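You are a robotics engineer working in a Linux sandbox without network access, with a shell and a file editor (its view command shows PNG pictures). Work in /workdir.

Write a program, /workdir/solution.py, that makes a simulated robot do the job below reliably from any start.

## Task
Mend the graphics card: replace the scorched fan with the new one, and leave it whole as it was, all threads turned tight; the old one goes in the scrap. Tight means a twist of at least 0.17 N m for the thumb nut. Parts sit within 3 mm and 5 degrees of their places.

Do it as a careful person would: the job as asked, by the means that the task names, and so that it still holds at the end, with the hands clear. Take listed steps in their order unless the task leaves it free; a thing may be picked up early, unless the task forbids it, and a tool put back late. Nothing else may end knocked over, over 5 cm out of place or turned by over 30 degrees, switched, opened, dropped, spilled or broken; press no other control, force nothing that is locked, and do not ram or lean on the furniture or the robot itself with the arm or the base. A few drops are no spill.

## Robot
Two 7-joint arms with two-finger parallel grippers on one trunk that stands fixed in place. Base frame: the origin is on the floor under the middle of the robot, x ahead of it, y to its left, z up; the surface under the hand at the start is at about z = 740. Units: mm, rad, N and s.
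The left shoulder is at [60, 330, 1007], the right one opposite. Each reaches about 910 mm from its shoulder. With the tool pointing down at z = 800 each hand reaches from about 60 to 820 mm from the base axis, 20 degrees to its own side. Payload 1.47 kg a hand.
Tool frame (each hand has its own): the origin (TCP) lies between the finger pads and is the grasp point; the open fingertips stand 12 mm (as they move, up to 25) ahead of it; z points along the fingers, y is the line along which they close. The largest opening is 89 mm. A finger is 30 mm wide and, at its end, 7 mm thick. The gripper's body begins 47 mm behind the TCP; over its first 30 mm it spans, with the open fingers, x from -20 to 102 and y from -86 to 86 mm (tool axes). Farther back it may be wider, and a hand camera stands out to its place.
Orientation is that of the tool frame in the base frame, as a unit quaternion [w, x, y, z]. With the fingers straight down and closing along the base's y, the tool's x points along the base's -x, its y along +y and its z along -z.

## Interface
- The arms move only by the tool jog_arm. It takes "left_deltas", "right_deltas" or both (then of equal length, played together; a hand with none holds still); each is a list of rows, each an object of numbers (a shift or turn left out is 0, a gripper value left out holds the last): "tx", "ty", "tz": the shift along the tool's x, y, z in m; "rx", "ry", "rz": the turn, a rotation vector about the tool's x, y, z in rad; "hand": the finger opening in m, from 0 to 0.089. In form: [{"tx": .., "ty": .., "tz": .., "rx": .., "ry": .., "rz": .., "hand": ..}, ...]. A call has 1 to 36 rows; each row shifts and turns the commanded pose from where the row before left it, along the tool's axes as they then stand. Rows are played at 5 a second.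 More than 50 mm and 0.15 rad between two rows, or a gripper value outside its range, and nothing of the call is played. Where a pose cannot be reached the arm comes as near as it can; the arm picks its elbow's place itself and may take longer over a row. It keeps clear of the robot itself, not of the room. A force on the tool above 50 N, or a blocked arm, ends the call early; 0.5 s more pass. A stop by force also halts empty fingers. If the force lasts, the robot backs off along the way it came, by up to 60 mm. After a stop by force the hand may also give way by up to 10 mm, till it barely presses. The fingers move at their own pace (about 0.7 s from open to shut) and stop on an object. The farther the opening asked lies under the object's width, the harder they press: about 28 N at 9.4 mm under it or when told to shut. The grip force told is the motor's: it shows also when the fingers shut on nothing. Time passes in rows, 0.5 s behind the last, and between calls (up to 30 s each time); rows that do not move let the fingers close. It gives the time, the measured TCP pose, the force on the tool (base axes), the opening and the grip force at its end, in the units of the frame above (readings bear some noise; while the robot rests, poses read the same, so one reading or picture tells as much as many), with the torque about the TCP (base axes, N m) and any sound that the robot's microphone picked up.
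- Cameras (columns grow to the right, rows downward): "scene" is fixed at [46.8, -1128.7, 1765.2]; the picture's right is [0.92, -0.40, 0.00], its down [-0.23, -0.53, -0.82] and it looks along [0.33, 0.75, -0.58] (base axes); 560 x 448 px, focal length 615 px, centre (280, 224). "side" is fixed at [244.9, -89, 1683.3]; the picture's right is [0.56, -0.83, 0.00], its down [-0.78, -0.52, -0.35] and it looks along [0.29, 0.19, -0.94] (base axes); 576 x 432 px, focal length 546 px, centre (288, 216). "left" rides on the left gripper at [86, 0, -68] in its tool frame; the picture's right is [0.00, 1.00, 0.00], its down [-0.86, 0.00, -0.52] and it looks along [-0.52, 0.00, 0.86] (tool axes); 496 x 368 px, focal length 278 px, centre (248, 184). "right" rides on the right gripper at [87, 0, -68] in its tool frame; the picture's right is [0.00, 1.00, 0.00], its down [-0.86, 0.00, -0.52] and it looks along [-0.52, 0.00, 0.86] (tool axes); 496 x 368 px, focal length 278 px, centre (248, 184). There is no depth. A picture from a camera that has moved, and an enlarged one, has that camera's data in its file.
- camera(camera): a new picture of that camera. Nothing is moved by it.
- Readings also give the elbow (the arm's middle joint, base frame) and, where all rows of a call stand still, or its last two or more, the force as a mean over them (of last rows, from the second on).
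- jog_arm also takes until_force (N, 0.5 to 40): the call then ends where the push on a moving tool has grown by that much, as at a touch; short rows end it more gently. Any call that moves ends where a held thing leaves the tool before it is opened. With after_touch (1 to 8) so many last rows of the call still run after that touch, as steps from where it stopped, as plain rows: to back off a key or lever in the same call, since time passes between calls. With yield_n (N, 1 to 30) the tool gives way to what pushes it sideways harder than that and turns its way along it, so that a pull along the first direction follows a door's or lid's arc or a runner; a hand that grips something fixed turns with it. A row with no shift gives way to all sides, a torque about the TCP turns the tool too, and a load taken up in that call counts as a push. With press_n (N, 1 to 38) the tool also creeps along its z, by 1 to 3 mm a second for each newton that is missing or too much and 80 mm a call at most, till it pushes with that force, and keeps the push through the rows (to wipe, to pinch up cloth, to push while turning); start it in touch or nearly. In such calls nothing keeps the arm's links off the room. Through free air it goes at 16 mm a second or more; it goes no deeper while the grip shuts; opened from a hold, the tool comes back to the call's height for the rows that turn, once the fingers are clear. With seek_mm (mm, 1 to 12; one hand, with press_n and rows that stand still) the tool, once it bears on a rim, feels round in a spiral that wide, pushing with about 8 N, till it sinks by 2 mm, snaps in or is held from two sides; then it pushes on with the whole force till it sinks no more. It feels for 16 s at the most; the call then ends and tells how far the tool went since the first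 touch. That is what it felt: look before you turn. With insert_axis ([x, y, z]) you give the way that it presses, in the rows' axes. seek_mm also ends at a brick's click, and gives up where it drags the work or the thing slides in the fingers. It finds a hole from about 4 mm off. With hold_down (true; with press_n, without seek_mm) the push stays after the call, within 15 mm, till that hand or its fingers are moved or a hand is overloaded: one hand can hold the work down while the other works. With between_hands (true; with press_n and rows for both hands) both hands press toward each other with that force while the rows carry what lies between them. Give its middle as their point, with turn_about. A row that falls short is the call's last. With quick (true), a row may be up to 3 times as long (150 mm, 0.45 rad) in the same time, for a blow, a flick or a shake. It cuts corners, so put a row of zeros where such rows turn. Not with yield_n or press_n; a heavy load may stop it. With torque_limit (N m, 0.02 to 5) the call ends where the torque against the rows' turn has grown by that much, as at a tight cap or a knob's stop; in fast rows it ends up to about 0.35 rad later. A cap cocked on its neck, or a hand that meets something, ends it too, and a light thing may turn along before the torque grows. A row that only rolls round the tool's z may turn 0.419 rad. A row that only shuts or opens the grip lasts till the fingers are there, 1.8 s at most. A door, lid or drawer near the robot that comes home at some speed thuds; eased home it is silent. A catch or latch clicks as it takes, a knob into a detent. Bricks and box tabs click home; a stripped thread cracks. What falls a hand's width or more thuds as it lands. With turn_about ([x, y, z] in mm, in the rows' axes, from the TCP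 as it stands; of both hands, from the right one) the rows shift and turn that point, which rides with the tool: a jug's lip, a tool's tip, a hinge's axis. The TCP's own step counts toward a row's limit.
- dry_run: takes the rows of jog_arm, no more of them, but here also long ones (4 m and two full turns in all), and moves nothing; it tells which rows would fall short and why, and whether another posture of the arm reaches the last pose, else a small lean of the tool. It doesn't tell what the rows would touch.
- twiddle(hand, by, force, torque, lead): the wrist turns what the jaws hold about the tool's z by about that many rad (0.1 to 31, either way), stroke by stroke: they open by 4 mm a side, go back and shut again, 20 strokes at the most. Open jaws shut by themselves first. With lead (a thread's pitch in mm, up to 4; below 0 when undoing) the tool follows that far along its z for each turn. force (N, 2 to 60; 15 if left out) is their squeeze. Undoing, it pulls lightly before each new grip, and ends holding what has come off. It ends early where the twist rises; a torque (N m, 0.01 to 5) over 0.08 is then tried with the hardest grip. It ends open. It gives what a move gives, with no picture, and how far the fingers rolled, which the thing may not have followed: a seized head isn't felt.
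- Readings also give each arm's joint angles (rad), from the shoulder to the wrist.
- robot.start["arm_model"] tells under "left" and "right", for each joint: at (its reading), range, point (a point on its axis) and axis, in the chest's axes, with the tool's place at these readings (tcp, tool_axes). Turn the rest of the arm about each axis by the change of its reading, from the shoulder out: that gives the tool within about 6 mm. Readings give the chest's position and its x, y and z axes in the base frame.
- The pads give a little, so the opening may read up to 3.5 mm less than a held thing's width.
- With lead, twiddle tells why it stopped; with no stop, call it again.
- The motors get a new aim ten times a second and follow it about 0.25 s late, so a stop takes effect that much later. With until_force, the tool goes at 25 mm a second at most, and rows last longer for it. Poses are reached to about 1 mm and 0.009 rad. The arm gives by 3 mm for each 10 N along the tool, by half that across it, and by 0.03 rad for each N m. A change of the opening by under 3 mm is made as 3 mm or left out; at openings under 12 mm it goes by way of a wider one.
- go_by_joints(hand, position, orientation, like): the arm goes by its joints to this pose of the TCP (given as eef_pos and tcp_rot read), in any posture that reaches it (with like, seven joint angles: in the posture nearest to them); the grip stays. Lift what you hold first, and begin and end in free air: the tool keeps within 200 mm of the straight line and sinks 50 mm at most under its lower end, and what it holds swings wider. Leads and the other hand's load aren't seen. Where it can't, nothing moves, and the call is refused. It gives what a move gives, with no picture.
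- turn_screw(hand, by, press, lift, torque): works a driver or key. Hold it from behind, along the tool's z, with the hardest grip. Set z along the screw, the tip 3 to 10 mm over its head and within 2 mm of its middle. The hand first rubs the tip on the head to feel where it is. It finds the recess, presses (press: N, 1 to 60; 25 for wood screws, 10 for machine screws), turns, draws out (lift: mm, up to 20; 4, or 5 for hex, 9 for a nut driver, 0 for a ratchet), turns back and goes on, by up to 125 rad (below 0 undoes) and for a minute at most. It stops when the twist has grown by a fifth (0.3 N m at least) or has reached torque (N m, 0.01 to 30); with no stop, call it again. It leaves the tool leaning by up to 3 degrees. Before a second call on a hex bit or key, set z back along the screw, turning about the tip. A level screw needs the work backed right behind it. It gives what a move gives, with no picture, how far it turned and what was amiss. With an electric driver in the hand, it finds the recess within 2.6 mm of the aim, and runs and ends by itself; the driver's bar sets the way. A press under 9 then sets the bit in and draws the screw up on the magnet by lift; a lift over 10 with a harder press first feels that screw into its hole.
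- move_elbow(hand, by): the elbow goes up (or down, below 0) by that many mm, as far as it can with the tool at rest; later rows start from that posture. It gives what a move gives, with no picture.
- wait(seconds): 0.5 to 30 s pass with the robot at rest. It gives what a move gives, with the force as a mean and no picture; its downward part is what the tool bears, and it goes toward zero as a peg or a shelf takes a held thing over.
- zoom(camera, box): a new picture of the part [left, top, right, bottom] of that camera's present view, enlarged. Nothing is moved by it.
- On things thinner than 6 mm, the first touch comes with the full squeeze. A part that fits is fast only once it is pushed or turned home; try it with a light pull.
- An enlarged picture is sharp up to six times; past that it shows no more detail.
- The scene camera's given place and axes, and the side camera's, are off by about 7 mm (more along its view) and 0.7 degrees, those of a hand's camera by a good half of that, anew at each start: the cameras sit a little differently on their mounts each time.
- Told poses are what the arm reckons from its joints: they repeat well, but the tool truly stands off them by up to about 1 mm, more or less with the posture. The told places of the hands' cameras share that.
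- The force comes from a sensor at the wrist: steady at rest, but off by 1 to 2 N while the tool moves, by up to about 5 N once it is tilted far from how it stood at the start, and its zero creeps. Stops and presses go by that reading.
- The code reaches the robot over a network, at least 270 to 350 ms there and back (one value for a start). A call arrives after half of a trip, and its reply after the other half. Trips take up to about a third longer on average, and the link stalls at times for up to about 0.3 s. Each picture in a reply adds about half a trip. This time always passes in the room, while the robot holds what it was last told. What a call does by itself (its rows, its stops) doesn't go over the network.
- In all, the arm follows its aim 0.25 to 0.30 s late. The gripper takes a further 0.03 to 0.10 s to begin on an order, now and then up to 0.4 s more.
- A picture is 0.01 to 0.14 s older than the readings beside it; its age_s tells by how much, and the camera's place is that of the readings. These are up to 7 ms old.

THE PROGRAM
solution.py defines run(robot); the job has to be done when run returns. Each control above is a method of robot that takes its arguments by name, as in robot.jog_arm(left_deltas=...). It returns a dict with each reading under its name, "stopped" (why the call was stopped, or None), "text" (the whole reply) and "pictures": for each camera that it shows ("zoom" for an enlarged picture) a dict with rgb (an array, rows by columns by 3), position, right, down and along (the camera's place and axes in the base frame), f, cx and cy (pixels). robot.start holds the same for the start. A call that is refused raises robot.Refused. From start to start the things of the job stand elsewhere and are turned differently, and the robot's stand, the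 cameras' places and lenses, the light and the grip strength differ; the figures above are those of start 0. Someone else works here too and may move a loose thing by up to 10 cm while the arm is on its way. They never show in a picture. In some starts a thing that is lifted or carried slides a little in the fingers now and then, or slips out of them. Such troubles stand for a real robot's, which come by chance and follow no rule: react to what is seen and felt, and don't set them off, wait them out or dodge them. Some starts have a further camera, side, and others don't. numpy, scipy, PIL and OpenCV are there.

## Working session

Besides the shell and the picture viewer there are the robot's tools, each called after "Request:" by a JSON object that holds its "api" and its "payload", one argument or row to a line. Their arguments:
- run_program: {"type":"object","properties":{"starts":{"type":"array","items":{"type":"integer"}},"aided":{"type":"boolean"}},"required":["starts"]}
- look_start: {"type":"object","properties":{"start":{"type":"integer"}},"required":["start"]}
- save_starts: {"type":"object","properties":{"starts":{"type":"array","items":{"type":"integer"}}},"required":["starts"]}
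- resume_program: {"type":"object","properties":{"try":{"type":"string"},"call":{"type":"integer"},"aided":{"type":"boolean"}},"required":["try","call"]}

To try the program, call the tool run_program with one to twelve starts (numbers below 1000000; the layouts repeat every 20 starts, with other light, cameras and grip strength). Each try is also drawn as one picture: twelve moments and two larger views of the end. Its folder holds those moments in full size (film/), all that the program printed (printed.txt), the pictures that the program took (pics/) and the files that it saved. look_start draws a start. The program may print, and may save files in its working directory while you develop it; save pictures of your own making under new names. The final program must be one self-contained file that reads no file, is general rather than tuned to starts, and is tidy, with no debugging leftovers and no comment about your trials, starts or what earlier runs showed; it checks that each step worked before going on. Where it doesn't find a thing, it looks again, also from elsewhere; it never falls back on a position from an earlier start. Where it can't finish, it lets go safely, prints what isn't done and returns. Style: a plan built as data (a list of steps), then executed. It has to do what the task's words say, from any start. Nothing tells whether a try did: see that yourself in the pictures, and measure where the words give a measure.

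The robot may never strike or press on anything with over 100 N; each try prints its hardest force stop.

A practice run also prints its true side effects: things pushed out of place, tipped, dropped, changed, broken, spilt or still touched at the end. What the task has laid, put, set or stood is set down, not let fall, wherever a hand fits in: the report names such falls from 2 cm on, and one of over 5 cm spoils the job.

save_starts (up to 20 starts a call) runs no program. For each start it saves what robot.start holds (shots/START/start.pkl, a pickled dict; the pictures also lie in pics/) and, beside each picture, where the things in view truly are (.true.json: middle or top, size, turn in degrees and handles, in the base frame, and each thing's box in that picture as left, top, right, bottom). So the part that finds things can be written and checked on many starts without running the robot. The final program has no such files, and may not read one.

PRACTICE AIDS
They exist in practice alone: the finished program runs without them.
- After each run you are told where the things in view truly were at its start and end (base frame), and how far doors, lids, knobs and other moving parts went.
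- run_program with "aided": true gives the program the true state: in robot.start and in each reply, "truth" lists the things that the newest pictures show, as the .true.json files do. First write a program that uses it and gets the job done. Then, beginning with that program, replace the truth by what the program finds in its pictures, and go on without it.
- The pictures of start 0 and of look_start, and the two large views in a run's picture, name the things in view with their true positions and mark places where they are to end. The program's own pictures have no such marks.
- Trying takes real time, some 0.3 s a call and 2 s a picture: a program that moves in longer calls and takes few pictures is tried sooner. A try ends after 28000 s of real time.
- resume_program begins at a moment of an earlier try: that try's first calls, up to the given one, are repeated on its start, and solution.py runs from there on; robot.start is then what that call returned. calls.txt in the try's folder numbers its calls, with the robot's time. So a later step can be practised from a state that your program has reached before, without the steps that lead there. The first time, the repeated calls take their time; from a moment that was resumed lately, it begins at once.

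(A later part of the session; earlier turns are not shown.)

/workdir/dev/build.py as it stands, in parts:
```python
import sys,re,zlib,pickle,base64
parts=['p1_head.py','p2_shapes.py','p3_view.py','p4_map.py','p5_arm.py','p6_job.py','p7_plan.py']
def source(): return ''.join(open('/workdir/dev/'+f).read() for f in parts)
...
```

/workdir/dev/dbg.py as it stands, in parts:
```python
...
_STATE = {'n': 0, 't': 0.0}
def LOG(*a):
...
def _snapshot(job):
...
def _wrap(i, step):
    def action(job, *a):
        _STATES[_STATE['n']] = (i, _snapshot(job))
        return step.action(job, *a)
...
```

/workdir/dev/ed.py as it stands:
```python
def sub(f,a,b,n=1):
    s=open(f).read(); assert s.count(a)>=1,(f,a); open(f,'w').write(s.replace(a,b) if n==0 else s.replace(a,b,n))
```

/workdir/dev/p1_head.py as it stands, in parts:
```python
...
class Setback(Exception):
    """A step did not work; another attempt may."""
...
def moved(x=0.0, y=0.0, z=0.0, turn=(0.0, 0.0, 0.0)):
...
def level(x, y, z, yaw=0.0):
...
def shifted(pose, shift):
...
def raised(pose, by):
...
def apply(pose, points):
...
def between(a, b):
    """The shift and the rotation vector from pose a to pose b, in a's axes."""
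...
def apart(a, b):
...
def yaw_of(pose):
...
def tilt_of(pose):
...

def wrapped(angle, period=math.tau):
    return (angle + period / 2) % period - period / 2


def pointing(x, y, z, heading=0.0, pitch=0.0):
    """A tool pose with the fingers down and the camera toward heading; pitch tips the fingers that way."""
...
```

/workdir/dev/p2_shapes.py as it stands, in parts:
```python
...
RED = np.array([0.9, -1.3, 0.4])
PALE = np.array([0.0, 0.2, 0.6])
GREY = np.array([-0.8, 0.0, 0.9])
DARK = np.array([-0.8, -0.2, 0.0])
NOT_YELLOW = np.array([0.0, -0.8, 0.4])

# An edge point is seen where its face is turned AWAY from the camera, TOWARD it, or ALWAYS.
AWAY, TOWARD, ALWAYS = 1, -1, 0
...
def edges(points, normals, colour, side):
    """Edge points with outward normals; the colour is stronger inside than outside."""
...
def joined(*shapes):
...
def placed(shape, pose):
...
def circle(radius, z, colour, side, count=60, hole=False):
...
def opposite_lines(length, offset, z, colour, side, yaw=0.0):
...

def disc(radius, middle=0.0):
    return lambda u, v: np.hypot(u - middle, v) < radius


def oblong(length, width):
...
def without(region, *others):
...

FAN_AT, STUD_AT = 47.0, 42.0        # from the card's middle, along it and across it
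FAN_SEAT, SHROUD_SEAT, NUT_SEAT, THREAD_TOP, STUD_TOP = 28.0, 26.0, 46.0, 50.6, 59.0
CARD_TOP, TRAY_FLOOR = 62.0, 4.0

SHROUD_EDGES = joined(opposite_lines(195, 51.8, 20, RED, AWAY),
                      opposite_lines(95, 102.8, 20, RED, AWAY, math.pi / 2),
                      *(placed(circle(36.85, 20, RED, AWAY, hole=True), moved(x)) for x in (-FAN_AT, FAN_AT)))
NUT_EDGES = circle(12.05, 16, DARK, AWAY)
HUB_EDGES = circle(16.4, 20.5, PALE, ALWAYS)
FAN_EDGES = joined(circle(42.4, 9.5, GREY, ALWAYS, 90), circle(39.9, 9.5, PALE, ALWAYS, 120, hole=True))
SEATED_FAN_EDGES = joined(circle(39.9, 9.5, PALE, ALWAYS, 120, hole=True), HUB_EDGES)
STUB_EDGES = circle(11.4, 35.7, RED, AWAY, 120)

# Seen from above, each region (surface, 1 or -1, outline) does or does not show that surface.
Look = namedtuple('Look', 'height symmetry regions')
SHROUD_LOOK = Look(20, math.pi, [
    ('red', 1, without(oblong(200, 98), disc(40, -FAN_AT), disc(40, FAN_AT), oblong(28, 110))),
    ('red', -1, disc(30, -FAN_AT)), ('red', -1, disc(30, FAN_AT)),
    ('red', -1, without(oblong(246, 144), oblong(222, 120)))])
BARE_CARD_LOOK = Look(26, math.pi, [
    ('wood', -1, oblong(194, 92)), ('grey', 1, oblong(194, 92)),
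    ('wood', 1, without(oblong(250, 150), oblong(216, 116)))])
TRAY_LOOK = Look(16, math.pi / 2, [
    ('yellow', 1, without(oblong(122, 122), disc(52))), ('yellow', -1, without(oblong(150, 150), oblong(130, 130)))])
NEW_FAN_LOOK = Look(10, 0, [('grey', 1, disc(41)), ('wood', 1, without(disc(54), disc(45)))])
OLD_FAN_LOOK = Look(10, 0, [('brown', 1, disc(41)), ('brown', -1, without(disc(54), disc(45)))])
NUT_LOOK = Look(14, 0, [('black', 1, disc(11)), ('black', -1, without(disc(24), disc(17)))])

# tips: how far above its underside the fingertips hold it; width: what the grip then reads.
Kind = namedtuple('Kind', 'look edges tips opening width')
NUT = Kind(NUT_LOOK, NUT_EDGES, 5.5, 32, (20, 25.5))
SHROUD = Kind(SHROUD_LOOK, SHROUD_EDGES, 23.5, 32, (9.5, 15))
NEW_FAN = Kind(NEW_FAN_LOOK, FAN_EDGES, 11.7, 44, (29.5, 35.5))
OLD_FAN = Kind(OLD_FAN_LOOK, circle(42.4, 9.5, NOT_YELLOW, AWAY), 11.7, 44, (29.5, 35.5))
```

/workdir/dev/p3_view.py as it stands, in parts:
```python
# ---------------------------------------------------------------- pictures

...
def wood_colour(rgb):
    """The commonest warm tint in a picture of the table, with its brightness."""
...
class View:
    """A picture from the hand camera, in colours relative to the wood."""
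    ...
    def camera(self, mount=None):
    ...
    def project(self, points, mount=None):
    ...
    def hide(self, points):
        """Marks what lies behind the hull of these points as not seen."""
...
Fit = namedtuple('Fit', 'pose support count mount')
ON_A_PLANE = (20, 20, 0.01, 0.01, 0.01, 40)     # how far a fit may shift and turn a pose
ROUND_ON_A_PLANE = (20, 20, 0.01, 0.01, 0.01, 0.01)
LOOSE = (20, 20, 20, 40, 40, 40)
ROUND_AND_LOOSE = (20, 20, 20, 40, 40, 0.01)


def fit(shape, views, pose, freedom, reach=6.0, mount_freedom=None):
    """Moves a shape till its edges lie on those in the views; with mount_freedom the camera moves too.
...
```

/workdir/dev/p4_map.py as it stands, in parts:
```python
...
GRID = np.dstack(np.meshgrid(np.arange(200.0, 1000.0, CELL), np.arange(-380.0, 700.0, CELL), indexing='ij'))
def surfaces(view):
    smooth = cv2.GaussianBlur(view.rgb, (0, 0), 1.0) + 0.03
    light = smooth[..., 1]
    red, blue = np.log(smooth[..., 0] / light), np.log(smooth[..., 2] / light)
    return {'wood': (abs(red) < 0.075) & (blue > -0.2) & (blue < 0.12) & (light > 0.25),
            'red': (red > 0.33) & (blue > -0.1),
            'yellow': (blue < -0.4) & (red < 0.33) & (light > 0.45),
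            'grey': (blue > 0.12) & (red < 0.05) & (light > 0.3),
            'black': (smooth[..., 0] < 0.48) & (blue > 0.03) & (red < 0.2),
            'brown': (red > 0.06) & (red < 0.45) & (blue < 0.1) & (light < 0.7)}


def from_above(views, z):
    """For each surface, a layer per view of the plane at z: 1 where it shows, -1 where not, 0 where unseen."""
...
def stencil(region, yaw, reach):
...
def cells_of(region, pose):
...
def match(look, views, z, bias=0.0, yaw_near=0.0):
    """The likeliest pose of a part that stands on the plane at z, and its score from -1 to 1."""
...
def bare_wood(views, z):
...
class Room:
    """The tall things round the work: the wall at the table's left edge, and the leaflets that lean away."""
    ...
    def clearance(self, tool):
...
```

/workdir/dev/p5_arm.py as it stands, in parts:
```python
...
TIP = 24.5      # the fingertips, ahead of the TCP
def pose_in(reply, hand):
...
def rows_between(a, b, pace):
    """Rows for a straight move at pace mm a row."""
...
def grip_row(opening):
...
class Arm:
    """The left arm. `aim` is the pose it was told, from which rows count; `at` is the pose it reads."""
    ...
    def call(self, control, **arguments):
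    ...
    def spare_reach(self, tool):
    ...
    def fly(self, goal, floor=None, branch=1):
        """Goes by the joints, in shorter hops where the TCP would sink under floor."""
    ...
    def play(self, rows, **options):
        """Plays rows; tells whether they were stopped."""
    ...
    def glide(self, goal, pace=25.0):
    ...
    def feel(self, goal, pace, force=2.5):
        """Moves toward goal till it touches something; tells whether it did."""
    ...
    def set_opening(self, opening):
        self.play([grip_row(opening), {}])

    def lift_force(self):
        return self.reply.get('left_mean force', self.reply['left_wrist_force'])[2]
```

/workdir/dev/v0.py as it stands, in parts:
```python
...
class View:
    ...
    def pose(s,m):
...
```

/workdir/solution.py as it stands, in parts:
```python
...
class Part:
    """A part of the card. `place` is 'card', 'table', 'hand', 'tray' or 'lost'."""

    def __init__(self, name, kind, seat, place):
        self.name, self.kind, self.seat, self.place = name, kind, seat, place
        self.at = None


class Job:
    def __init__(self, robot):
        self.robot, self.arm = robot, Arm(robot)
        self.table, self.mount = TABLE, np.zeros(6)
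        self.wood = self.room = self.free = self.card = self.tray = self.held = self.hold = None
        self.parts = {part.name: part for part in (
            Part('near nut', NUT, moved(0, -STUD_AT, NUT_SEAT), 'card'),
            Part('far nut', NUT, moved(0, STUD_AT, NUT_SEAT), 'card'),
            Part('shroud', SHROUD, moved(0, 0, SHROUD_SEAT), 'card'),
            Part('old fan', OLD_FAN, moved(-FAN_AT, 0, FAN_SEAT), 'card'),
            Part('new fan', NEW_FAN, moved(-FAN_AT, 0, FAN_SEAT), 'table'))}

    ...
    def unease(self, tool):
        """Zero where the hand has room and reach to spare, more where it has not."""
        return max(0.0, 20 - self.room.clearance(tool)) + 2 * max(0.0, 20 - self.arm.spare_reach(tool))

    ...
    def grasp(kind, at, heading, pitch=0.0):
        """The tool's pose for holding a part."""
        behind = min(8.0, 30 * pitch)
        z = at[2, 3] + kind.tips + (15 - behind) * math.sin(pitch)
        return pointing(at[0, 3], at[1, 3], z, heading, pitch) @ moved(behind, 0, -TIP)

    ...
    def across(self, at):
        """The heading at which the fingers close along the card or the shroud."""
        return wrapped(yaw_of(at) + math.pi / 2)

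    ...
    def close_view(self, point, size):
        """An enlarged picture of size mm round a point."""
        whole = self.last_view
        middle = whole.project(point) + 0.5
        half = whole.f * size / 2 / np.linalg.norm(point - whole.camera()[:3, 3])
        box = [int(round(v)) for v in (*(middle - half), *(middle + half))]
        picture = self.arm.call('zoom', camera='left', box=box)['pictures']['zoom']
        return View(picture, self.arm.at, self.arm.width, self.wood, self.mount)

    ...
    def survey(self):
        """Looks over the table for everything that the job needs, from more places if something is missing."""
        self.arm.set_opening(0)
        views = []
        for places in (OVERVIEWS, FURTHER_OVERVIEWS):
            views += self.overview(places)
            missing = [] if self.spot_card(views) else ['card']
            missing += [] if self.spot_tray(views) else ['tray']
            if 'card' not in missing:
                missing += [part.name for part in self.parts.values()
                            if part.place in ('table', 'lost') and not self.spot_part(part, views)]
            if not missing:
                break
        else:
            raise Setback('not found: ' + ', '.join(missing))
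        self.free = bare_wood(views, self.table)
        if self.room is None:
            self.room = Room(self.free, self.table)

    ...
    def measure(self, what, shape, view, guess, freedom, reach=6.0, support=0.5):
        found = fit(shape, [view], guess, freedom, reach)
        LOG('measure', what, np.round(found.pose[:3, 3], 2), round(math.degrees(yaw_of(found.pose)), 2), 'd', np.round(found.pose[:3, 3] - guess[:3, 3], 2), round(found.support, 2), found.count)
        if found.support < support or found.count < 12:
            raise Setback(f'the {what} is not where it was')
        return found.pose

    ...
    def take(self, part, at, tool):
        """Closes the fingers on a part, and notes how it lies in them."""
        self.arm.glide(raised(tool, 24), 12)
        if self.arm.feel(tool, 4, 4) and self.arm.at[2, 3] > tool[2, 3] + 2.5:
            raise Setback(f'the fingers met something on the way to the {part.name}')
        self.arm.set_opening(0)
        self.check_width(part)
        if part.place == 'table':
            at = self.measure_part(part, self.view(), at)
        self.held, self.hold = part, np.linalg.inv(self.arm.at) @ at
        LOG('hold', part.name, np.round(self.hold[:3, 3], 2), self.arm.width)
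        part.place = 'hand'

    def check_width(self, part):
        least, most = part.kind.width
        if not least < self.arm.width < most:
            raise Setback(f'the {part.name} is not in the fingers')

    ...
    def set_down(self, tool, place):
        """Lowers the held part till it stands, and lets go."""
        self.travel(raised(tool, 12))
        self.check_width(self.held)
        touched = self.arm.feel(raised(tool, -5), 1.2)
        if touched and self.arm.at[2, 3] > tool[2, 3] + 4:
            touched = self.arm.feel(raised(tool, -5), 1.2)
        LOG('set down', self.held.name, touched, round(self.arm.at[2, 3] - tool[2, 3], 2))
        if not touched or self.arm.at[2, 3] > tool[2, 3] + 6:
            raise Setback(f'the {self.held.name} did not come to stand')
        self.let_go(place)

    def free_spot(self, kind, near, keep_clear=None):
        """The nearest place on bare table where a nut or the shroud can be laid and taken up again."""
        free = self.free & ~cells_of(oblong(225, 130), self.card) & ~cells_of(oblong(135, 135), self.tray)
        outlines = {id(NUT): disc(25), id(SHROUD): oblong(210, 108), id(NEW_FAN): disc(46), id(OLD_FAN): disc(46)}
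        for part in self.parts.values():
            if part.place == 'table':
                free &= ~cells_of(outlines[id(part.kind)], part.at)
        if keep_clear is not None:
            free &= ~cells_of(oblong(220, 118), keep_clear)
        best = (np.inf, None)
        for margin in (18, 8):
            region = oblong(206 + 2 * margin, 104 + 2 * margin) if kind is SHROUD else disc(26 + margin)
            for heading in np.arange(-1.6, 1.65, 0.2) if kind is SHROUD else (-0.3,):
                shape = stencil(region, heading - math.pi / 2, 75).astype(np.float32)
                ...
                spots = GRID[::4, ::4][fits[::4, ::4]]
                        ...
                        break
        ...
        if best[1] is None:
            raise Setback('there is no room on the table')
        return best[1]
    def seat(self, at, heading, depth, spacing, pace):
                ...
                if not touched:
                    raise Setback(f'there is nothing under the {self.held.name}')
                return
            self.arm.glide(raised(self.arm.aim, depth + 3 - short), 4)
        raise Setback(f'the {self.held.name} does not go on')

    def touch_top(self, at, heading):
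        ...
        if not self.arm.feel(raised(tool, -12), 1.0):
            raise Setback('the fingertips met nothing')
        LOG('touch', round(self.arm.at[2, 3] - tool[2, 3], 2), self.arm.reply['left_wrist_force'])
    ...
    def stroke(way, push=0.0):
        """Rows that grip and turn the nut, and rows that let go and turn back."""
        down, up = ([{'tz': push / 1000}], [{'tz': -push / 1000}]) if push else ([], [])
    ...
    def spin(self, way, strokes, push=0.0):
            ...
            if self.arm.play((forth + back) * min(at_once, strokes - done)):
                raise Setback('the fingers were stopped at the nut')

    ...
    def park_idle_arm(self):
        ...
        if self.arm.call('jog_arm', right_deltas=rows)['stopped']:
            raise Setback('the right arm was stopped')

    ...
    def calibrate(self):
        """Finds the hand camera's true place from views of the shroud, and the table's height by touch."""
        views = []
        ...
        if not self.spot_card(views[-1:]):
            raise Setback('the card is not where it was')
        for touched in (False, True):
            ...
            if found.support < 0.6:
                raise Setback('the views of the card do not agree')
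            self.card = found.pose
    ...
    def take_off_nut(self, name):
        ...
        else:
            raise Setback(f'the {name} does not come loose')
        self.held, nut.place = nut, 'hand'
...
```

```bash
cd /workdir/dev; cp p6_job.py old_p6.py.txt; python3 - <<'E'
from ed import sub
s=open('p2_shapes.py').read()
head=s[:s.index('FAN_AT, STUD_AT')]
head=head.replace("NOT_YELLOW = np.array([0.0, -0.8, 0.4])\n","BLACK = np.array([-1.5, -1.5, -1.0])\nYELLOW = np.array([0.4, 0.4, -1.0])\nSTEEL = np.array([-0.5, 1.3, 0.0])\nBROWN = np.array([-0.2, -0.8, 0.0])\n")
head=head.replace('''def disc(radius''','''def upright_sides(radius, low, high, colour):
    """The outline of an upright rod, as it is seen from along x."""
    line = edges(np.array([(0.0, radius, z) for z in np.linspace(low, high, 20)]),
                 np.tile([0.0, 1.0, 0.0], (20, 1)), colour, ALWAYS)
    return joined(line, placed(line, level(0, 0, 0, math.pi)))


def disc(radius''')
tail='''FAN_AT, STUD_AT = 47.0, 42.0        # from the card's middle, along it and across it
FAN_SEAT, SHROUD_SEAT, NUT_SEAT, THREAD_TOP = 28.0, 26.0, 46.0, 50.6
CARD_TOP, TRAY_FLOOR = 62.0, 4.0

SHROUD_EDGES = joined(opposite_lines(195, 51.8, 19.45, RED, AWAY),
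                      opposite_lines(95, 102.8, 19.45, RED, AWAY, math.pi / 2),
                      *(placed(circle(36.85, 19.45, RED, AWAY, hole=True), moved(x)) for x in (-FAN_AT, FAN_AT)))
TRAY_EDGES = joined(*(opposite_lines(100, 62.5, 18, YELLOW, AWAY, yaw) for yaw in (0.0, math.pi / 2)))
NUT_EDGES = circle(12.05, 16, DARK, AWAY)
HELD_NUT_EDGES = joined(circle(12.05, 16, DARK, AWAY, 120), circle(2.9, 16, BLACK, ALWAYS, 40),
                        circle(12.05, 5.7, DARK, TOWARD, 60))
HUB_EDGES = circle(16.4, 20, PALE, ALWAYS)
INNER_RIM_EDGES = circle(39.9, 9, PALE, ALWAYS, 120, hole=True)
FAN_EDGES = joined(INNER_RIM_EDGES, circle(42.4, 9, GREY, ALWAYS, 90))
OLD_FAN_EDGES = circle(42.4, 9, BROWN, AWAY, 90)
STUB_EDGES = circle(11.4, 35.15 - FAN_SEAT, RED, AWAY, 120)
STUD_EDGES = joined(upright_sides(2.6, 5, 11, STEEL), circle(2.6, 12, STEEL, AWAY, 90))

# Seen from above, each region (surface, 1 or -1, outline) does or does not show that surface.
Look = namedtuple('Look', 'height symmetry regions')
SHROUD_LOOK = Look(20, math.pi, [
    ('red', 1, without(oblong(200, 98), disc(40, -FAN_AT), disc(40, FAN_AT), oblong(28, 110))),
    ('red', -1, disc(30, -FAN_AT)), ('red', -1, disc(30, FAN_AT)),
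    ('red', -1, without(oblong(246, 144), oblong(222, 120)))])
BARE_CARD_LOOK = Look(26, math.pi, [
    ('wood', -1, oblong(194, 92)), ('grey', 1, oblong(194, 92)),
    ('wood', 1, without(oblong(250, 150), oblong(216, 116)))])
TRAY_LOOK = Look(16, math.pi / 2, [
    ('yellow', 1, without(oblong(122, 122), disc(52))), ('yellow', -1, without(oblong(150, 150), oblong(130, 130)))])
NEW_FAN_LOOK = Look(10, 0, [('grey', 1, disc(41)), ('wood', 1, without(disc(54), disc(45)))])
OLD_FAN_LOOK = Look(10, 0, [('brown', 1, disc(41)), ('brown', -1, without(disc(54), disc(45)))])
NUT_LOOK = Look(14, 0, [('black', 1, disc(11)), ('black', -1, without(disc(24), disc(17)))])


class Kind(namedtuple('Kind', 'look edges held_edges size tips opening width')):
    """size: the table it takes up; tips: how far above its underside it is held; width: what the grip then reads."""

    @property
    def round(self):
        return self.size[0] == self.size[1]

    def footprint(self, margin=0.0):
        length, width = np.array(self.size) + 2 * margin
        return disc(length / 2) if self.round else oblong(length, width)


NUT = Kind(NUT_LOOK, NUT_EDGES, HELD_NUT_EDGES, (50, 50), 5.5, 32, (20, 25.5))
SHROUD = Kind(SHROUD_LOOK, SHROUD_EDGES, SHROUD_EDGES, (208, 106), 23.5, 32, (9.5, 15))
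NEW_FAN = Kind(NEW_FAN_LOOK, FAN_EDGES, FAN_EDGES, (88, 88), 11.7, 44, (29.5, 35.5))
OLD_FAN = Kind(OLD_FAN_LOOK, OLD_FAN_EDGES, OLD_FAN_EDGES, (88, 88), 11.7, 44, (29.5, 35.5))


'''
open('p2_shapes.py','w').write(head+tail)
sub('p3_view.py','''ON_A_PLANE = (20, 20, 0.01, 0.01, 0.01, 40)     # how far a fit may shift and turn a pose
ROUND_ON_A_PLANE = (20, 20, 0.01, 0.01, 0.01, 0.01)
LOOSE = (20, 20, 20, 40, 40, 40)
ROUND_AND_LOOSE = (20, 20, 20, 40, 40, 0.01)
''','''

def freedom_of(is_round, loose=False):
    """How far a fit may shift and turn a pose; unless it is loose, it stays level and at its height."""
    height, tilt = (20, 40) if loose else (0.01, 0.01)
    return 20, 20, height, tilt, tilt, 0.01 if is_round else 40
''')
sub('p4_map.py',"(red < 0.45) & (blue < 0.1) & (light < 0.7)}","(red < 0.45) & (blue < 0.1) & (blue > -0.5) & (light < 0.7)}")
E
cat > p6_job.py <<'E'
# ---------------------------------------------------------------- the job

TABLE = 740.0
OVERVIEWS = [(490, -10), (620, 140), (520, 260)]
FURTHER_OVERVIEWS = [(410, 330), (400, 100), (600, -130), (640, 330)]
CALIBRATION_VIEWS = [(0.0, 230, -10), (-1.3, 150, 20), (0.0, 112, 35), (1.3, 150, 20)]    # heading, height, back
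PITCHES = np.arange(0.0, 0.46, 0.05)
PROBES = [(0, 0), (1, 0), (-1, 0), (0, 1), (0, -1), (1, 1), (-1, -1), (1, -1), (-1, 1), (2, 0), (-2, 0)]
STROKE = 0.415      # the fingers may turn a nut this far each way before they meet the shroud's grip
TIGHT = 0.25        # N m
TIGHTEN, UNDO = 1, -1


class Part:
    """A part of the card. `place` is 'card', 'table', 'hand', 'tray' or 'lost'."""

    def __init__(self, name, kind, seat, place):
        self.name, self.kind, self.seat, self.place = name, kind, seat, place
        self.at = None


class Job:
    def __init__(self, robot):
        self.arm = Arm(robot)
        self.table, self.mount = TABLE, np.zeros(6)
        self.wood = self.room = self.free = self.card = self.tray = self.held = self.hold = None
        self.parts = {part.name: part for part in (
            Part('near nut', NUT, moved(0, -STUD_AT, NUT_SEAT), 'card'),
            Part('far nut', NUT, moved(0, STUD_AT, NUT_SEAT), 'card'),
            Part('shroud', SHROUD, moved(0, 0, SHROUD_SEAT), 'card'),
            Part('old fan', OLD_FAN, None, 'card'),
            Part('new fan', NEW_FAN, None, 'table'))}

    def on_card(self, name):
        return self.parts[name].place == 'card'

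    def seat_of(self, part):
        return self.card @ part.seat

    # ------------------------------------------------------------ moving about

    def rise(self):
        """Goes straight up till the fingertips, and what they hold, are higher than the card."""
        height = self.table + CARD_TOP + TIP + 5 + (self.held.kind.tips if self.held else 5)
        if self.arm.aim[2, 3] < height - 1:
            self.arm.glide(raised(self.arm.aim, height - self.arm.aim[2, 3]), 10)
        return height

    def travel(self, goal):
        height = self.rise()
        self.arm.fly(raised(goal, max(0.0, height - goal[2, 3])), floor=height - 3)
        if goal[2, 3] < height:
            self.arm.glide(goal, 10)

    def unease(self, tool):
        """Zero where the hand has room and reach to spare, more where it has not."""
        return max(0.0, 20 - self.room.clearance(tool)) + 2 * max(0.0, 20 - self.arm.spare_reach(tool))

    @staticmethod
    def grasp(kind, at, heading, pitch=0.0):
        """The tool's pose for holding a part."""
        behind = min(8.0, 30 * pitch)
        z = at[2, 3] + kind.tips + (15 - behind) * math.sin(pitch)
        return pointing(at[0, 3], at[1, 3], z, heading, pitch) @ moved(behind, 0, -TIP)

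    @staticmethod
    def across(at):
        """The heading at which the fingers close along the card or the shroud."""
        return wrapped(yaw_of(at) + math.pi / 2)

    def best_heading(self, kind, at, pitch=0.0):
        """The easiest way to turn the hand for a part, and what it costs."""
        away = math.atan2(at[1, 3] - self.arm.shoulder[1], at[0, 3] - self.arm.shoulder[0]) + 0.1
        headings = away + np.arange(-2.0, 1.9, 0.2) if kind.round else [self.across(at)]
        return min((self.unease(self.grasp(kind, at, heading, pitch)) + 4 * abs(heading - away), heading)
                   for heading in headings)[::-1]

    def best_pitch(self, kind, *places):
        """The least lean of the hand with which it gets to a part in all these places."""
        return min(PITCHES, key=lambda pitch: 40 * pitch + sum(self.best_heading(kind, at, pitch)[1] for at in places))

    # ------------------------------------------------------------ looking

    def view(self):
        picture = self.arm.call('camera', camera='left')['pictures']['left']
        if self.wood is None:
            self.wood = wood_colour(np.asarray(picture['rgb'], np.float32))
        return View(picture, self.arm.at, self.arm.width, self.wood, self.mount)

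    def close_view(self, whole, point, size):
        """An enlarged picture of size mm round a point."""
        middle = whole.project(point) + 0.5
        half = whole.f * size / 2 / np.linalg.norm(point - whole.camera()[:3, 3])
        box = [int(round(v)) for v in (*(middle - half), *(middle + half))]
        picture = self.arm.call('zoom', camera='left', box=box)['pictures']['zoom']
        return View(picture, self.arm.at, self.arm.width, self.wood, self.mount)

    def view_from(self, tool, up, back):
        """Looks from above a working pose and a little back from it, so that the camera sees it steeply."""
        heading = yaw_of(tool)
        self.travel(shifted(tool, (-back * math.cos(heading), -back * math.sin(heading), up)))
        if self.held:
            self.check_width(self.held)
        return self.view()

    def overview(self, x, y):
        return pointing(x, y, self.table + 320, 0.0, 0.5)

    def past_held(self, view):
        """The view without what the held part covers."""
        top = self.held.kind.edges.points * (1.03, 1.03, 1)
        view.hide(apply(self.arm.at @ self.hold, np.vstack([top, top * (1, 1, 0)])))
        return view

    def spot_card(self, views):
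        look, height = (SHROUD_LOOK, SHROUD_SEAT) if self.on_card('shroud') else (BARE_CARD_LOOK, 0.0)
        at, score = match(look, views, self.table + height, 0.0, -math.pi / 2 if self.card is None else yaw_of(self.card))
        LOG('spot card', np.round(at[:2, 3]), round(math.degrees(yaw_of(at))), round(score, 2))
        if score < 0.6:
            return False
        self.card = raised(at, -height)
        if self.parts['old fan'].seat is None:
            brown = from_above(views, self.table + FAN_SEAT + 10)['brown'].sum(0)
            scorched = max((-FAN_AT, FAN_AT), key=lambda x: brown[cells_of(disc(34, x), self.card)].mean())
            self.parts['old fan'].seat = self.parts['new fan'].seat = moved(scorched, 0, FAN_SEAT)
        return True

    def spot_tray(self, views):
        at, score = match(TRAY_LOOK, views, self.table)
        LOG('spot tray', np.round(at[:2, 3]), round(math.degrees(yaw_of(at))), round(score, 2))
        if score > 0.6:
            self.tray = at
        return score > 0.6

    def spot_part(self, part, views):
        bias = -1.0 * cells_of(oblong(200, 100), self.card)
        for other in self.parts.values():
            if other is not part and other.kind is part.kind and other.place == 'table':
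                bias -= cells_of(disc(15), other.at)
        if part.at is not None:
            bias -= np.linalg.norm(GRID - part.at[:2, 3], axis=2) / 1500
        at, score = match(part.kind.look, views, self.table, bias, 0.0 if part.at is None else yaw_of(part.at))
        LOG('spot', part.name, np.round(at[:2, 3]), round(math.degrees(yaw_of(at))), round(score, 2))
        if score > 0.55:
            part.at, part.place = at, 'table'
        return score > 0.55

    def survey(self):
        """Looks over the table for everything that the job needs, from more places if something is missing."""
        self.rise()
        self.arm.set_opening(0)
        views = []
        for places in (OVERVIEWS, FURTHER_OVERVIEWS):
            views += [self.view_from(self.overview(*place), 0, 0) for place in places]
            missing = [] if self.spot_card(views) else ['card']
            missing += [] if self.spot_tray(views) else ['tray']
            if 'card' not in missing:
                missing += [part.name for part in self.parts.values()
                            if part.place in ('table', 'lost') and not self.spot_part(part, views)]
            if not missing:
                self.free = bare_wood(views, self.table)
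                return
        raise Setback('not found: ' + ', '.join(missing))

    def card_edges(self):
        if self.on_card('shroud'):
            return placed(SHROUD_EDGES, moved(z=SHROUD_SEAT))
        fan = joined(INNER_RIM_EDGES, HUB_EDGES)
        there = fan if self.on_card('new fan') else HUB_EDGES if self.on_card('old fan') else STUB_EDGES
        seat = self.parts['old fan'].seat
        return joined(placed(there, seat), placed(fan, level(0, 0, 0, math.pi) @ seat))

    @staticmethod
    def measure(what, shape, view, guess, freedom, reach=6.0):
        found = fit(shape, [view], guess, freedom, reach)
        LOG('measure', what, np.round(found.pose[:3, 3], 2), round(math.degrees(yaw_of(found.pose)), 2), 'd', np.round(found.pose[:3, 3] - guess[:3, 3], 2), round(found.support, 2), found.count)
        if found.support < 0.5 or found.count < 12:
            raise Setback(f'the {what} is not where it was')
        return found.pose

    def measure_card(self, view):
        self.card = self.measure('card', self.card_edges(), view, self.card, freedom_of(False), 8)

    def measure_part(self, part, view, guess, reach=6.0):
        return self.measure(part.name, part.kind.edges, view, guess, freedom_of(part.kind.round), reach)

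    def measure_hold(self, view):
        """Finds how the held part lies in the fingers now."""
        kind, guess = self.held.kind, self.arm.at @ self.hold
        if kind is NUT:
            view = self.close_view(view, apply(guess, (0, 0, 11)), 44)
        found = fit(kind.held_edges, [view], guess, freedom_of(kind.round), 4)
        LOG('in hand', self.held.name, 'flat', np.round((np.linalg.inv(self.arm.at) @ found.pose)[:3, 3], 2), round(apart(found.pose, guess), 2), round(found.support, 2), found.count)
        loose = fit(kind.held_edges, [view], guess, freedom_of(kind.round, loose=True), 8)
        LOG('in hand', self.held.name, 'loose', np.round((np.linalg.inv(self.arm.at) @ loose.pose)[:3, 3], 2), np.round(np.degrees(between(guess, loose.pose)[1]), 1), round(loose.support, 2), loose.count)
        if apart(found.pose, guess) > 0.9 or found.support < 0.6:
            found = loose
            if found.support < 0.6 or tilt_of(found.pose) > 0.2:
                raise Setback(f'the {self.held.name} slid in the fingers')
        self.hold = np.linalg.inv(self.arm.at) @ found.pose

    # ------------------------------------------------------------ handling

    def grips(self, part):
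        least, most = part.kind.width
        return least < self.arm.width < most

    def check_width(self, part):
        if not self.grips(part):
            raise Setback(f'the {part.name} is not in the fingers')

    def reach_down(self, tool, what):
        self.arm.glide(raised(tool, 24), 12)
        if self.arm.feel(tool, 4, 4) and self.arm.at[2, 3] > tool[2, 3] + 2.5:
            raise Setback(f'the fingers met something on the way to the {what}')

    def take(self, part, at, tool):
        """Closes the fingers on a part, and notes how it lies in them."""
        self.reach_down(tool, part.name)
        self.arm.set_opening(0)
        self.check_width(part)
        if part.place == 'table':
            at = self.measure_part(part, self.view(), at)
        self.held, self.hold, part.place = part, np.linalg.inv(self.arm.at) @ at, 'hand'
        LOG('hold', part.name, np.round(self.hold[:3, 3], 2), self.arm.width)

    def pick_up(self, part, bound_for):
        """Takes a part from the table, with a lean of the hand that also suits the place it is bound for."""
        pitch = self.best_pitch(part.kind, part.at, bound_for)
        heading = self.best_heading(part.kind, part.at, pitch)[0]
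        self.rise()
        self.arm.set_opening(part.kind.opening)
        part.at = self.measure_part(part, self.view_from(self.grasp(part.kind, part.at, heading, pitch), 70, 30), part.at, 10)
        self.take(part, part.at, self.grasp(part.kind, part.at, heading if part.kind.round else self.across(part.at), pitch))

    def lift_off(self, by):
        """Draws the held part straight up from the card."""
        start = self.arm.aim
        if self.arm.feel(raised(start, by), 2.5, 6):
            self.arm.feel(start, 2.5)
            raise Setback(f'the {self.let_go("card").name} does not come off')
        self.check_width(self.held)

    def tool_for(self, at, heading=None):
        """The tool's pose that brings the held part to a pose; a round part is turned to suit the hand."""
        tool = at @ np.linalg.inv(self.hold)
        if not self.held.kind.round:
            return tool
        if heading is None:
            heading = self.best_heading(self.held.kind, at, tilt_of(tool))[0]
        return at @ level(0, 0, 0, heading - yaw_of(tool)) @ np.linalg.inv(self.hold)

    def let_go(self, place):
        part, self.held = self.held, None
        part.at, part.place = upright(self.arm.at @ self.hold), place
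        self.arm.set_opening(part.kind.opening)
        return part

    def set_down(self, tool, place):
        """Lowers the held part till it stands, and lets go."""
        self.travel(raised(tool, 20))
        self.check_width(self.held)
        touched = self.arm.feel(raised(tool, -5), 1.5)
        if touched and self.arm.at[2, 3] > tool[2, 3] + 4:
            touched = self.arm.feel(raised(tool, -5), 1.2)
        LOG('set down', self.held.name, touched, round(self.arm.at[2, 3] - tool[2, 3], 2))
        self.check_width(self.held)
        if not touched or self.arm.at[2, 3] > tool[2, 3] + 12:
            raise Setback(f'the {self.held.name} did not come to stand')
        self.let_go(place)

    def free_spot(self, kind, near, keep_clear=False):
        """The nearest place on bare table where a part can be laid and taken up again."""
        free = self.free & ~cells_of(oblong(225, 130), self.card) & ~cells_of(oblong(135, 135), self.tray) & ~np.array(keep_clear)
        for part in self.parts.values():
            if part.place == 'table':
                free &= ~cells_of(part.kind.footprint(), part.at)
        best = (np.inf, None)
        for margin in (18, 8):
            for heading in (-0.3,) if kind.round else np.arange(-1.6, 1.65, 0.2):
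                shape = stencil(kind.footprint(margin), heading - math.pi / 2, 75).astype(np.float32)
                fits = cv2.filter2D(free.astype(np.float32), -1, shape, borderType=cv2.BORDER_CONSTANT) > shape.sum() - 0.5
                spots = GRID[::4, ::4][fits[::4, ::4]]
                costs = np.linalg.norm(spots - near[:2, 3], axis=1) + np.maximum(0, self.room.front + 80 - spots[:, 0])
                costs += 10 * (18 - margin) + (0 if kind.round else 30 * abs(heading - self.across(self.card)))
                for index in np.argsort(costs):
                    if costs[index] >= best[0]:
                        break
                    at = level(*spots[index], self.table, heading - math.pi / 2)
                    cost = costs[index] + 10 * self.unease(self.grasp(kind, at, heading))
                    if cost < best[0]:
                        best = cost, at
        if best[1] is None:
            raise Setback('there is no room on the table')
        return best[1]

    def park(self, keep_clear=False):
        """Sets the held part down on bare table, after a look that the place is still free."""
        part = self.held
        spot = self.free_spot(part.kind, self.arm.aim, keep_clear)
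        tool, cells = self.tool_for(spot), cells_of(part.kind.footprint(4), spot)
        self.free &= ~cells_of(disc(6), spot)
        layers = from_above([self.past_held(self.view_from(tool, 67, 55))], self.table)
        covered = np.any([layers[name][0] > 0.5 for name in ('red', 'yellow', 'grey')], axis=0)
        LOG('park', part.name, np.round(spot[:2, 3]), round(covered[cells].mean(), 3))
        if covered[cells].mean() > 0.04:
            self.free &= ~covered
            raise Setback(f'the place for the {part.name} is taken')
        self.set_down(tool, 'table')
        part.at[2, 3] = self.table

    def seat(self, tool, depth, spacing, pace):
        """Lowers the held part over its pin, to the tool's pose; on the pin's top it stands `depth` higher."""
        self.arm.glide(raised(tool, self.arm.aim[2, 3] - tool[2, 3]), 12)
        for x, y in PROBES:
            goal = shifted(tool, apply(level(0, 0, 0, yaw_of(tool)), (x * spacing, y * spacing, 0)))
            self.arm.glide(raised(goal, depth + 3), 6)
            self.check_width(self.held)
            touched = self.arm.feel(raised(goal, -3), pace)
            short = self.arm.at[2, 3] - goal[2, 3]
            LOG('probe', self.held.name, (x, y), touched, round(short, 2), np.round(self.arm.at[:2, 3] - goal[:2, 3], 2), self.arm.reply['left_wrist_force'])
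            self.check_width(self.held)
            if not touched:
                raise Setback(f'there is nothing under the {self.held.name}')
            if short < 0.3 * depth:
                return
            self.arm.glide(raised(self.arm.aim, depth + 3 - short), 4)
        raise Setback(f'the {self.held.name} does not go on')

    def touch_top(self, at):
        """How far above the card's top the shut fingertips meet something there."""
        tool = pointing(at[0, 3], at[1, 3], self.table + CARD_TOP + TIP, self.across(self.card))
        self.travel(raised(tool, 15))
        self.arm.set_opening(0)
        if not self.arm.feel(raised(tool, -12), 1.0):
            raise Setback('the fingertips met nothing')
        LOG('touch', round(self.arm.at[2, 3] - tool[2, 3], 2), self.arm.reply['left_wrist_force'])
        return self.arm.at[2, 3] - tool[2, 3]

    # ------------------------------------------------------------ threads

    def round_nut(self, stud, way, swing=STROKE):
        """The tool's pose with the fingers round a nut on its stud, at the start of a stroke."""
        height = self.table + NUT_SEAT + TIP + (6.5 if way == TIGHTEN else 8.5)
        return pointing(stud[0, 3], stud[1, 3], height, self.across(self.card) + way * swing)

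    def go_to_nut(self, nut, way, swing=STROKE):
        """Looks where a nut stands on the card, and brings the open fingers down round it."""
        self.rise()
        self.arm.set_opening(30)
        view = self.view_from(self.grasp(NUT, self.seat_of(nut), self.across(self.card)), 35, 38)
        self.measure_card(view)
        stud = self.measure_part(nut, view, self.seat_of(nut), 4)
        self.reach_down(self.round_nut(stud, way, swing), nut.name)
        return stud

    @staticmethod
    def stroke(way, push=0.0):
        """Rows that grip and turn the nut, and rows that let go and turn back."""
        down, up = ([{'tz': push / 1000}], [{'tz': -push / 1000}]) if push else ([], [])
        return ([grip_row(0)] + down + [{'rz': way * STROKE}] * 2 + [{}],
                [grip_row(30)] + up + [{'rz': -way * STROKE}] * 2 + [{}])

    def spin(self, way, strokes, push=0.0):
        forth, back = self.stroke(way, push)
        at_once = 36 // len(forth + back)
        for done in range(0, strokes, at_once):
            if self.arm.play((forth + back) * min(at_once, strokes - done)):
                raise Setback('the fingers were stopped at the nut')

    def on_thread(self, nut, way):
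        """Makes one stroke and pulls lightly; if the thread does not hold the nut, the fingers keep it."""
        forth, back = self.stroke(way)
        self.arm.play(forth + [{}] * 3)
        self.check_width(nut)
        self.arm.play([{}] * 3)
        before = self.arm.lift_force()
        self.arm.play([{'tz': -0.002}, {}, {}, {}, {}])
        pull = before - self.arm.lift_force()
        LOG('pull', round(pull, 2), self.arm.width, np.round(self.arm.at[:3, 3] - self.arm.aim[:3, 3], 2))
        self.arm.play([{'tz': 0.002}] + (back if pull > 1.2 else []))
        return pull > 1.2

    def wrench(self, stud, way, torque):
        """One turn of the wrist with a hard grip; tells whether the twist rose to the torque."""
        self.arm.set_opening(30)
        self.arm.glide(self.round_nut(stud, way, 0.35), 4)
        reply = self.arm.call('twiddle', hand='left', by=0.7 * way, lead=0.8 * way, torque=torque)
        LOG('twiddle', reply['stopped'], round(math.degrees(yaw_of(self.arm.at) - self.across(self.card)), 1), reply.get('fingers rolled'), reply.get('strokes'), self.arm.width)
        self.arm.aim = self.arm.at
        self.arm.set_opening(30)
        return 'torque' in (reply['stopped'] or '')

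    def take_from_stud(self, nut, stud):
        self.held, nut.place = nut, 'hand'
        self.hold = np.linalg.inv(self.arm.at) @ raised(stud, THREAD_TOP - NUT_SEAT)
        self.lift_off(13)

    def put_on_stud(self, nut):
        self.pick_up(nut, self.seat_of(nut))
        heading = self.across(self.card) + STROKE
        view = self.view_from(self.tool_for(self.seat_of(nut), heading), 28, 38)
        self.measure_hold(view)
        self.measure_card(self.past_held(view))
        guess = level(*self.seat_of(nut)[:3, 3], heading)
        stud = self.measure('stud', STUD_EDGES, self.close_view(view, apply(guess, (0, 0, 7)), 36), guess, freedom_of(True), 3)
        self.seat(self.tool_for(raised(stud, THREAD_TOP - NUT_SEAT), heading), 8.3, 0.8, 0.6)
        stud = level(*self.let_go('card').at[:2, 3], self.table + NUT_SEAT)
        self.arm.glide(self.round_nut(stud, TIGHTEN), 4)
        return stud

    def start_thread(self, nut, stud):
        for _ in range(3):
            self.spin(TIGHTEN, 6, 0.6)
            if self.on_thread(nut, TIGHTEN):
                return
            self.arm.play(self.stroke(TIGHTEN)[1])
        self.arm.set_opening(0)
        self.take_from_stud(nut, stud)
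        raise Setback(f'the {nut.name} does not take the thread')

    def run_down(self, nut, stud):
        forth, back = self.stroke(TIGHTEN)
        for count in range(70):
            stopped = self.arm.play(forth, torque_limit=0.1)
            self.check_width(nut)
            if not stopped:
                self.arm.play(back)
            elif self.wrench(stud, TIGHTEN, TIGHT):
                LOG('ran down', count)
                return
            else:
                self.arm.glide(self.round_nut(stud, TIGHTEN), 4)
        raise Setback(f'the {nut.name} does not get tight')

    # ------------------------------------------------------------ the steps

    def get_ready(self):
        start = pose_in(self.arm.reply, 'right')
        rows = rows_between(start, shifted(start, np.array([380, -330, self.table + 310]) - start[:3, 3]), 40)
        if self.arm.call('jog_arm', right_deltas=rows)['stopped']:
            raise Setback('the right arm was stopped')
        self.arm.set_opening(0)
        self.arm.fly(self.overview(*OVERVIEWS[-1]), branch=1 if self.arm.joints[1] > 0 else -1)
        self.view()

    def map_room(self):
        self.survey()
        self.room = Room(self.free, self.table)

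    def draw_card_nearer(self):
        """Slides the card by the shroud's grip, if the hand has too little reach or room at its nuts."""
        def unease(card):
            return max(self.unease(pointing(*apply(card, (0, y, CARD_TOP + TIP)), self.across(card) + swing))
                       for y in (-STUD_AT, STUD_AT) for swing in (-STROKE, STROKE))

        def cost(shift):
            swept = np.any([cells_of(oblong(226, 124), shifted(self.card, share * shift)) for share in (0.5, 1)], axis=0)
            blocked = swept & ~self.free & ~cells_of(oblong(260, 160), self.card)
            return np.linalg.norm(shift) + 5 * unease(shifted(self.card, shift)) + blocked.sum()

        LOG('card unease', round(unease(self.card), 1))
        if unease(self.card) < 12:
            return
        shift = min((length * np.array([math.cos(angle), math.sin(angle), 0.0])
                     for length in range(10, 160, 10) for angle in np.arange(1.6, 4.7, 0.3)), key=cost)
        shroud = self.parts['shroud']
        pitch = min(0.35, self.best_pitch(SHROUD, self.seat_of(shroud)))
        self.rise()
        self.arm.set_opening(48)
        view = self.view_from(self.grasp(SHROUD, self.seat_of(shroud), self.across(self.card), pitch), 120, 10)
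        if not self.spot_card([view]):
            raise Setback('the card is not where it was')
        tool = self.grasp(SHROUD, raised(self.seat_of(shroud), 2), self.across(self.card), pitch)
        self.reach_down(tool, shroud.name)
        self.arm.set_opening(0)
        self.check_width(shroud)
        LOG('drag', np.round(shift), pitch)
        self.arm.feel(shifted(tool, shift), 4, 12)
        self.card = shifted(self.card, (*(self.arm.aim - tool)[:2, 3], 0.0))
        self.arm.set_opening(SHROUD.opening)
        if unease(self.card) > 36:
            raise Setback('the card is out of reach')

    def calibrate(self):
        """Finds the hand camera's true place from views of the shroud, and the table's height by touch."""
        self.rise()
        self.arm.set_opening(0)
        views = [self.view_from(pointing(*self.card[:3, 3], heading - 0.3), height, back)
                 for heading, height, back in CALIBRATION_VIEWS]
        if not self.spot_card(views[-1:]):
            raise Setback('the card is not where it was')
        for touched in (False, True):
            found = fit(self.card_edges(), views, self.card, freedom_of(False), 12, (5, 5, 8, 3, 3, 3))
            LOG('calib', np.round(found.mount, 2), np.round(found.pose[:3, 3], 2), round(found.support, 2))
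            if found.support < 0.55:
                raise Setback('the views of the card do not agree')
            self.card = found.pose
            if not touched:
                higher = self.touch_top(self.card)
                if abs(higher) > 8:
                    raise Setback("the fingertips missed the shroud's grip")
                self.card, self.table = raised(self.card, higher), self.table + higher
        self.mount = found.mount

    def take_off_nut(self, name):
        nut = self.parts[name]
        if nut.place != 'card':
            return
        self.draw_card_nearer()
        for_shroud = cells_of(SHROUD.footprint(6), self.free_spot(SHROUD, self.card))
        self.wrench(self.go_to_nut(nut, UNDO, 0.35), UNDO, 0.4)
        stud = self.go_to_nut(nut, UNDO)
        if self.on_thread(nut, UNDO):
            self.spin(UNDO, 48)
            for _ in range(8):
                if not self.on_thread(nut, UNDO):
                    break
                self.spin(UNDO, 2)
            else:
                raise Setback(f'the {name} does not come loose')
        self.take_from_stud(nut, stud)
        self.park(for_shroud)

    def take_off_shroud(self):
        shroud = self.parts['shroud']
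        if shroud.place != 'card':
            return
        self.draw_card_nearer()
        self.rise()
        self.arm.set_opening(SHROUD.opening)
        self.measure_card(self.view_from(self.grasp(SHROUD, self.seat_of(shroud), self.across(self.card)), 60, 20))
        self.take(shroud, self.seat_of(shroud), self.grasp(SHROUD, self.seat_of(shroud), self.across(self.card)))
        self.lift_off(36)
        self.park()

    def take_off_fan(self, fan, bound_for):
        pitch = self.best_pitch(fan.kind, self.seat_of(fan), bound_for)
        heading = self.best_heading(fan.kind, self.seat_of(fan), pitch)[0]
        self.rise()
        self.arm.set_opening(fan.kind.opening)
        self.measure_card(self.view_from(self.grasp(fan.kind, raised(self.card, FAN_SEAT), self.across(self.card), pitch), 70, 20))
        tool = self.grasp(fan.kind, self.seat_of(fan), heading, pitch)
        self.travel(raised(tool, 36))
        self.take(fan, self.seat_of(fan), tool)
        self.lift_off(14)

    def scrap_old_fan(self):
        fan = self.parts['old fan']
        if fan.place != 'tray':
            (self.take_off_fan if fan.place == 'card' else self.pick_up)(fan, self.tray)
            view = self.past_held(self.view_from(self.tool_for(raised(self.tray, TRAY_FLOOR)), 75, 40))
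            self.tray = self.measure('tray', TRAY_EDGES, view, self.tray, freedom_of(False), 8)
            self.set_down(self.tool_for(raised(self.tray, TRAY_FLOOR)), 'tray')
        self.rise()
        self.arm.set_opening(0)
        heading = self.best_heading(OLD_FAN, self.tray, 0.4)[0]
        view = self.view_from(pointing(*self.tray[:3, 3], heading, 0.4), 170, 70)
        if not self.spot_tray([view]):
            raise Setback('the tray is not where it was')
        at, score = match(OLD_FAN_LOOK, [view], self.table + TRAY_FLOOR, -np.linalg.norm(GRID - self.tray[:2, 3], axis=2) / 300)
        LOG('fan in tray', np.round(between(self.tray, at)[0]), round(score, 2))
        if score < 0.5 or abs(between(self.tray, at)[0][:2]).max() > 20:
            fan.place = 'lost'
            raise Setback('the scorched fan does not lie in the tray')

    def fit_new_fan(self):
        fan = self.parts['new fan']
        if fan.place != 'card':
            self.pick_up(fan, self.seat_of(fan))
            view = self.view_from(self.tool_for(self.seat_of(fan)), 42, 48)
            self.measure_hold(view)
            self.measure_card(self.past_held(view))
            stub = self.measure('stub', STUB_EDGES, view, self.seat_of(fan), freedom_of(True), 2)
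            self.seat(self.tool_for(stub), 9, 0.9, 0.8)
            self.let_go('card')
        self.check_seat(fan)

    def refit_shroud(self):
        shroud = self.parts['shroud']
        if shroud.place != 'card':
            self.pick_up(shroud, self.seat_of(shroud))
            view = self.view_from(self.tool_for(self.seat_of(shroud)), 50, 50)
            self.measure_hold(view)
            self.measure_card(self.past_held(view))
            self.seat(self.tool_for(self.seat_of(shroud)), 16.5, 1.4, 1.0)
            self.let_go('card')
        self.check_seat(shroud)

    def check_seat(self, part):
        """Looks whether the new fan or the shroud lies flat in its place."""
        pitch = self.best_pitch(part.kind, self.seat_of(part))
        view = self.view_from(self.grasp(part.kind, self.seat_of(part), self.across(self.card), pitch), 60, 25)
        self.measure_card(view)
        edges_seen = SHROUD_EDGES if part.kind is SHROUD else joined(INNER_RIM_EDGES, HUB_EDGES)
        at = self.measure(part.name, edges_seen, view, self.seat_of(part), freedom_of(part.kind.round, loose=True), 4)
        LOG('seat', part.name, np.round(between(self.seat_of(part), at)[0], 2), round(math.degrees(tilt_of(at)), 2))
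        if np.linalg.norm(between(self.seat_of(part), at)[0]) > 2.5 or tilt_of(at) > 0.06:
            part.at, part.place = at, 'lost'
            raise Setback(f'the {part.name} does not lie in its place')

    def refit_nut(self, name):
        nut = self.parts[name]
        self.draw_card_nearer()
        fresh = nut.place != 'card'
        stud = self.put_on_stud(nut) if fresh else self.go_to_nut(nut, TIGHTEN)
        self.start_thread(nut, stud)
        if fresh:
            self.spin(TIGHTEN, 32)
        self.run_down(nut, stud)
        stud = self.go_to_nut(nut, TIGHTEN, 0.35)
        if not self.wrench(stud, TIGHTEN, TIGHT):
            raise Setback(f'the {name} does not stay tight')
        if abs(self.touch_top(stud)) > 1.5:
            raise Setback(f'the {name} is not down on the shroud')

    def withdraw(self):
        self.view_from(self.overview(*OVERVIEWS[-1]), 0, 0)

    # ------------------------------------------------------------ when something went wrong

    def empty_hand(self):
        self.arm.play([{}])
        if self.held and not self.grips(self.held):
            part, self.held = self.held, None
            part.at, part.place = upright(self.arm.at @ self.hold), 'lost'
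        if self.held:
            self.park()
        else:
            self.arm.set_opening(min(self.arm.width + 6, 89))
        self.rise()

    def recover(self):
        """Empties the hand and looks over the table again."""
        self.empty_hand()
        self.survey()

    def give_up(self):
        """Lowers what is held till it rests on something, lets go and takes the hand away."""
        if self.held and self.grips(self.held):
            self.arm.feel(raised(self.arm.aim, self.table + TIP - self.arm.aim[2, 3]), 3)
            self.let_go('lost')
        self.empty_hand()
        self.withdraw()


E
cat > p7_plan.py <<'E'
# ---------------------------------------------------------------- the plan

Step = namedtuple('Step', 'what action arguments', defaults=((),))
PLAN = [
    Step('move the idle arm out of the way', Job.get_ready),
    Step('look over the table', Job.map_room),
    Step('bring the card within reach', Job.draw_card_nearer),
    Step('find where the hand camera sits', Job.calibrate),
    Step('map the table', Job.map_room),
    Step('take off the near thumb nut', Job.take_off_nut, ('near nut',)),
    Step('take off the far thumb nut', Job.take_off_nut, ('far nut',)),
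    Step('take off the shroud', Job.take_off_shroud),
    Step('put the scorched fan in the scrap', Job.scrap_old_fan),
    Step('fit the new fan', Job.fit_new_fan),
    Step('put the shroud back', Job.refit_shroud),
    Step('screw the near thumb nut tight', Job.refit_nut, ('near nut',)),
    Step('screw the far thumb nut tight', Job.refit_nut, ('far nut',)),
    Step('see that the scorched fan still lies in the scrap', Job.scrap_old_fan),
    Step('take the hand away', Job.withdraw),
]
ATTEMPTS = 4


def carry_out(job, step):
    """Tries a step till it works; tells whether it did."""
    for attempt in range(ATTEMPTS):
        try:
            if attempt:
                job.recover()
            step.action(job, *step.arguments)
            return True
        except Setback as setback:
            LOG('SETBACK', setback)
            print(f'While trying to {step.what}: {setback}.')
    return False


def run(robot):
    job = Job(robot)
    for index, step in enumerate(PLAN):
        LOG('STEP', step.what)
        if not carry_out(job, step):
            try:
                job.give_up()
            except Setback as setback:
                print(f'While letting go: {setback}.')
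            print('Not done: ' + '; '.join(left.what for left in PLAN[index:]) + '.')
            return
    print('Done: the new fan is in, both nuts are tight and the scorched fan is in the scrap.')
E
python3 - <<'E'
from ed import sub
sub('p1_head.py','''def wrapped(''','''def upright(pose):
    return level(*pose[:3, 3], yaw_of(pose))


def wrapped(''')
sub('p5_arm.py',"""        self.play([grip_row(opening), {}])""","""        self.play([grip_row(opening), {}])""")
sub('p6_job.py',"        shift = min((length","        shift = min((length")
sub('dbg.py',"""_STATES[_STATE['n']] = (i, _snapshot(job))""","""_STATES.setdefault(_STATE['n'], (i, _snapshot(job)))""")
E
grep -n "^import\|^from" p*.py; python3 build.py; python3 -m pyflakes ../solution.py 2>&1 | head
```

```text
p1_head.py:6:import math
p1_head.py:7:from collections import namedtuple
p1_head.py:9:import cv2
p1_head.py:10:import numpy as np
p1_head.py:11:from scipy.optimize import least_squares
p1_head.py:12:from scipy.spatial.transform import Rotation
built 1312 lines
python3.13: No module named pyflakes
```

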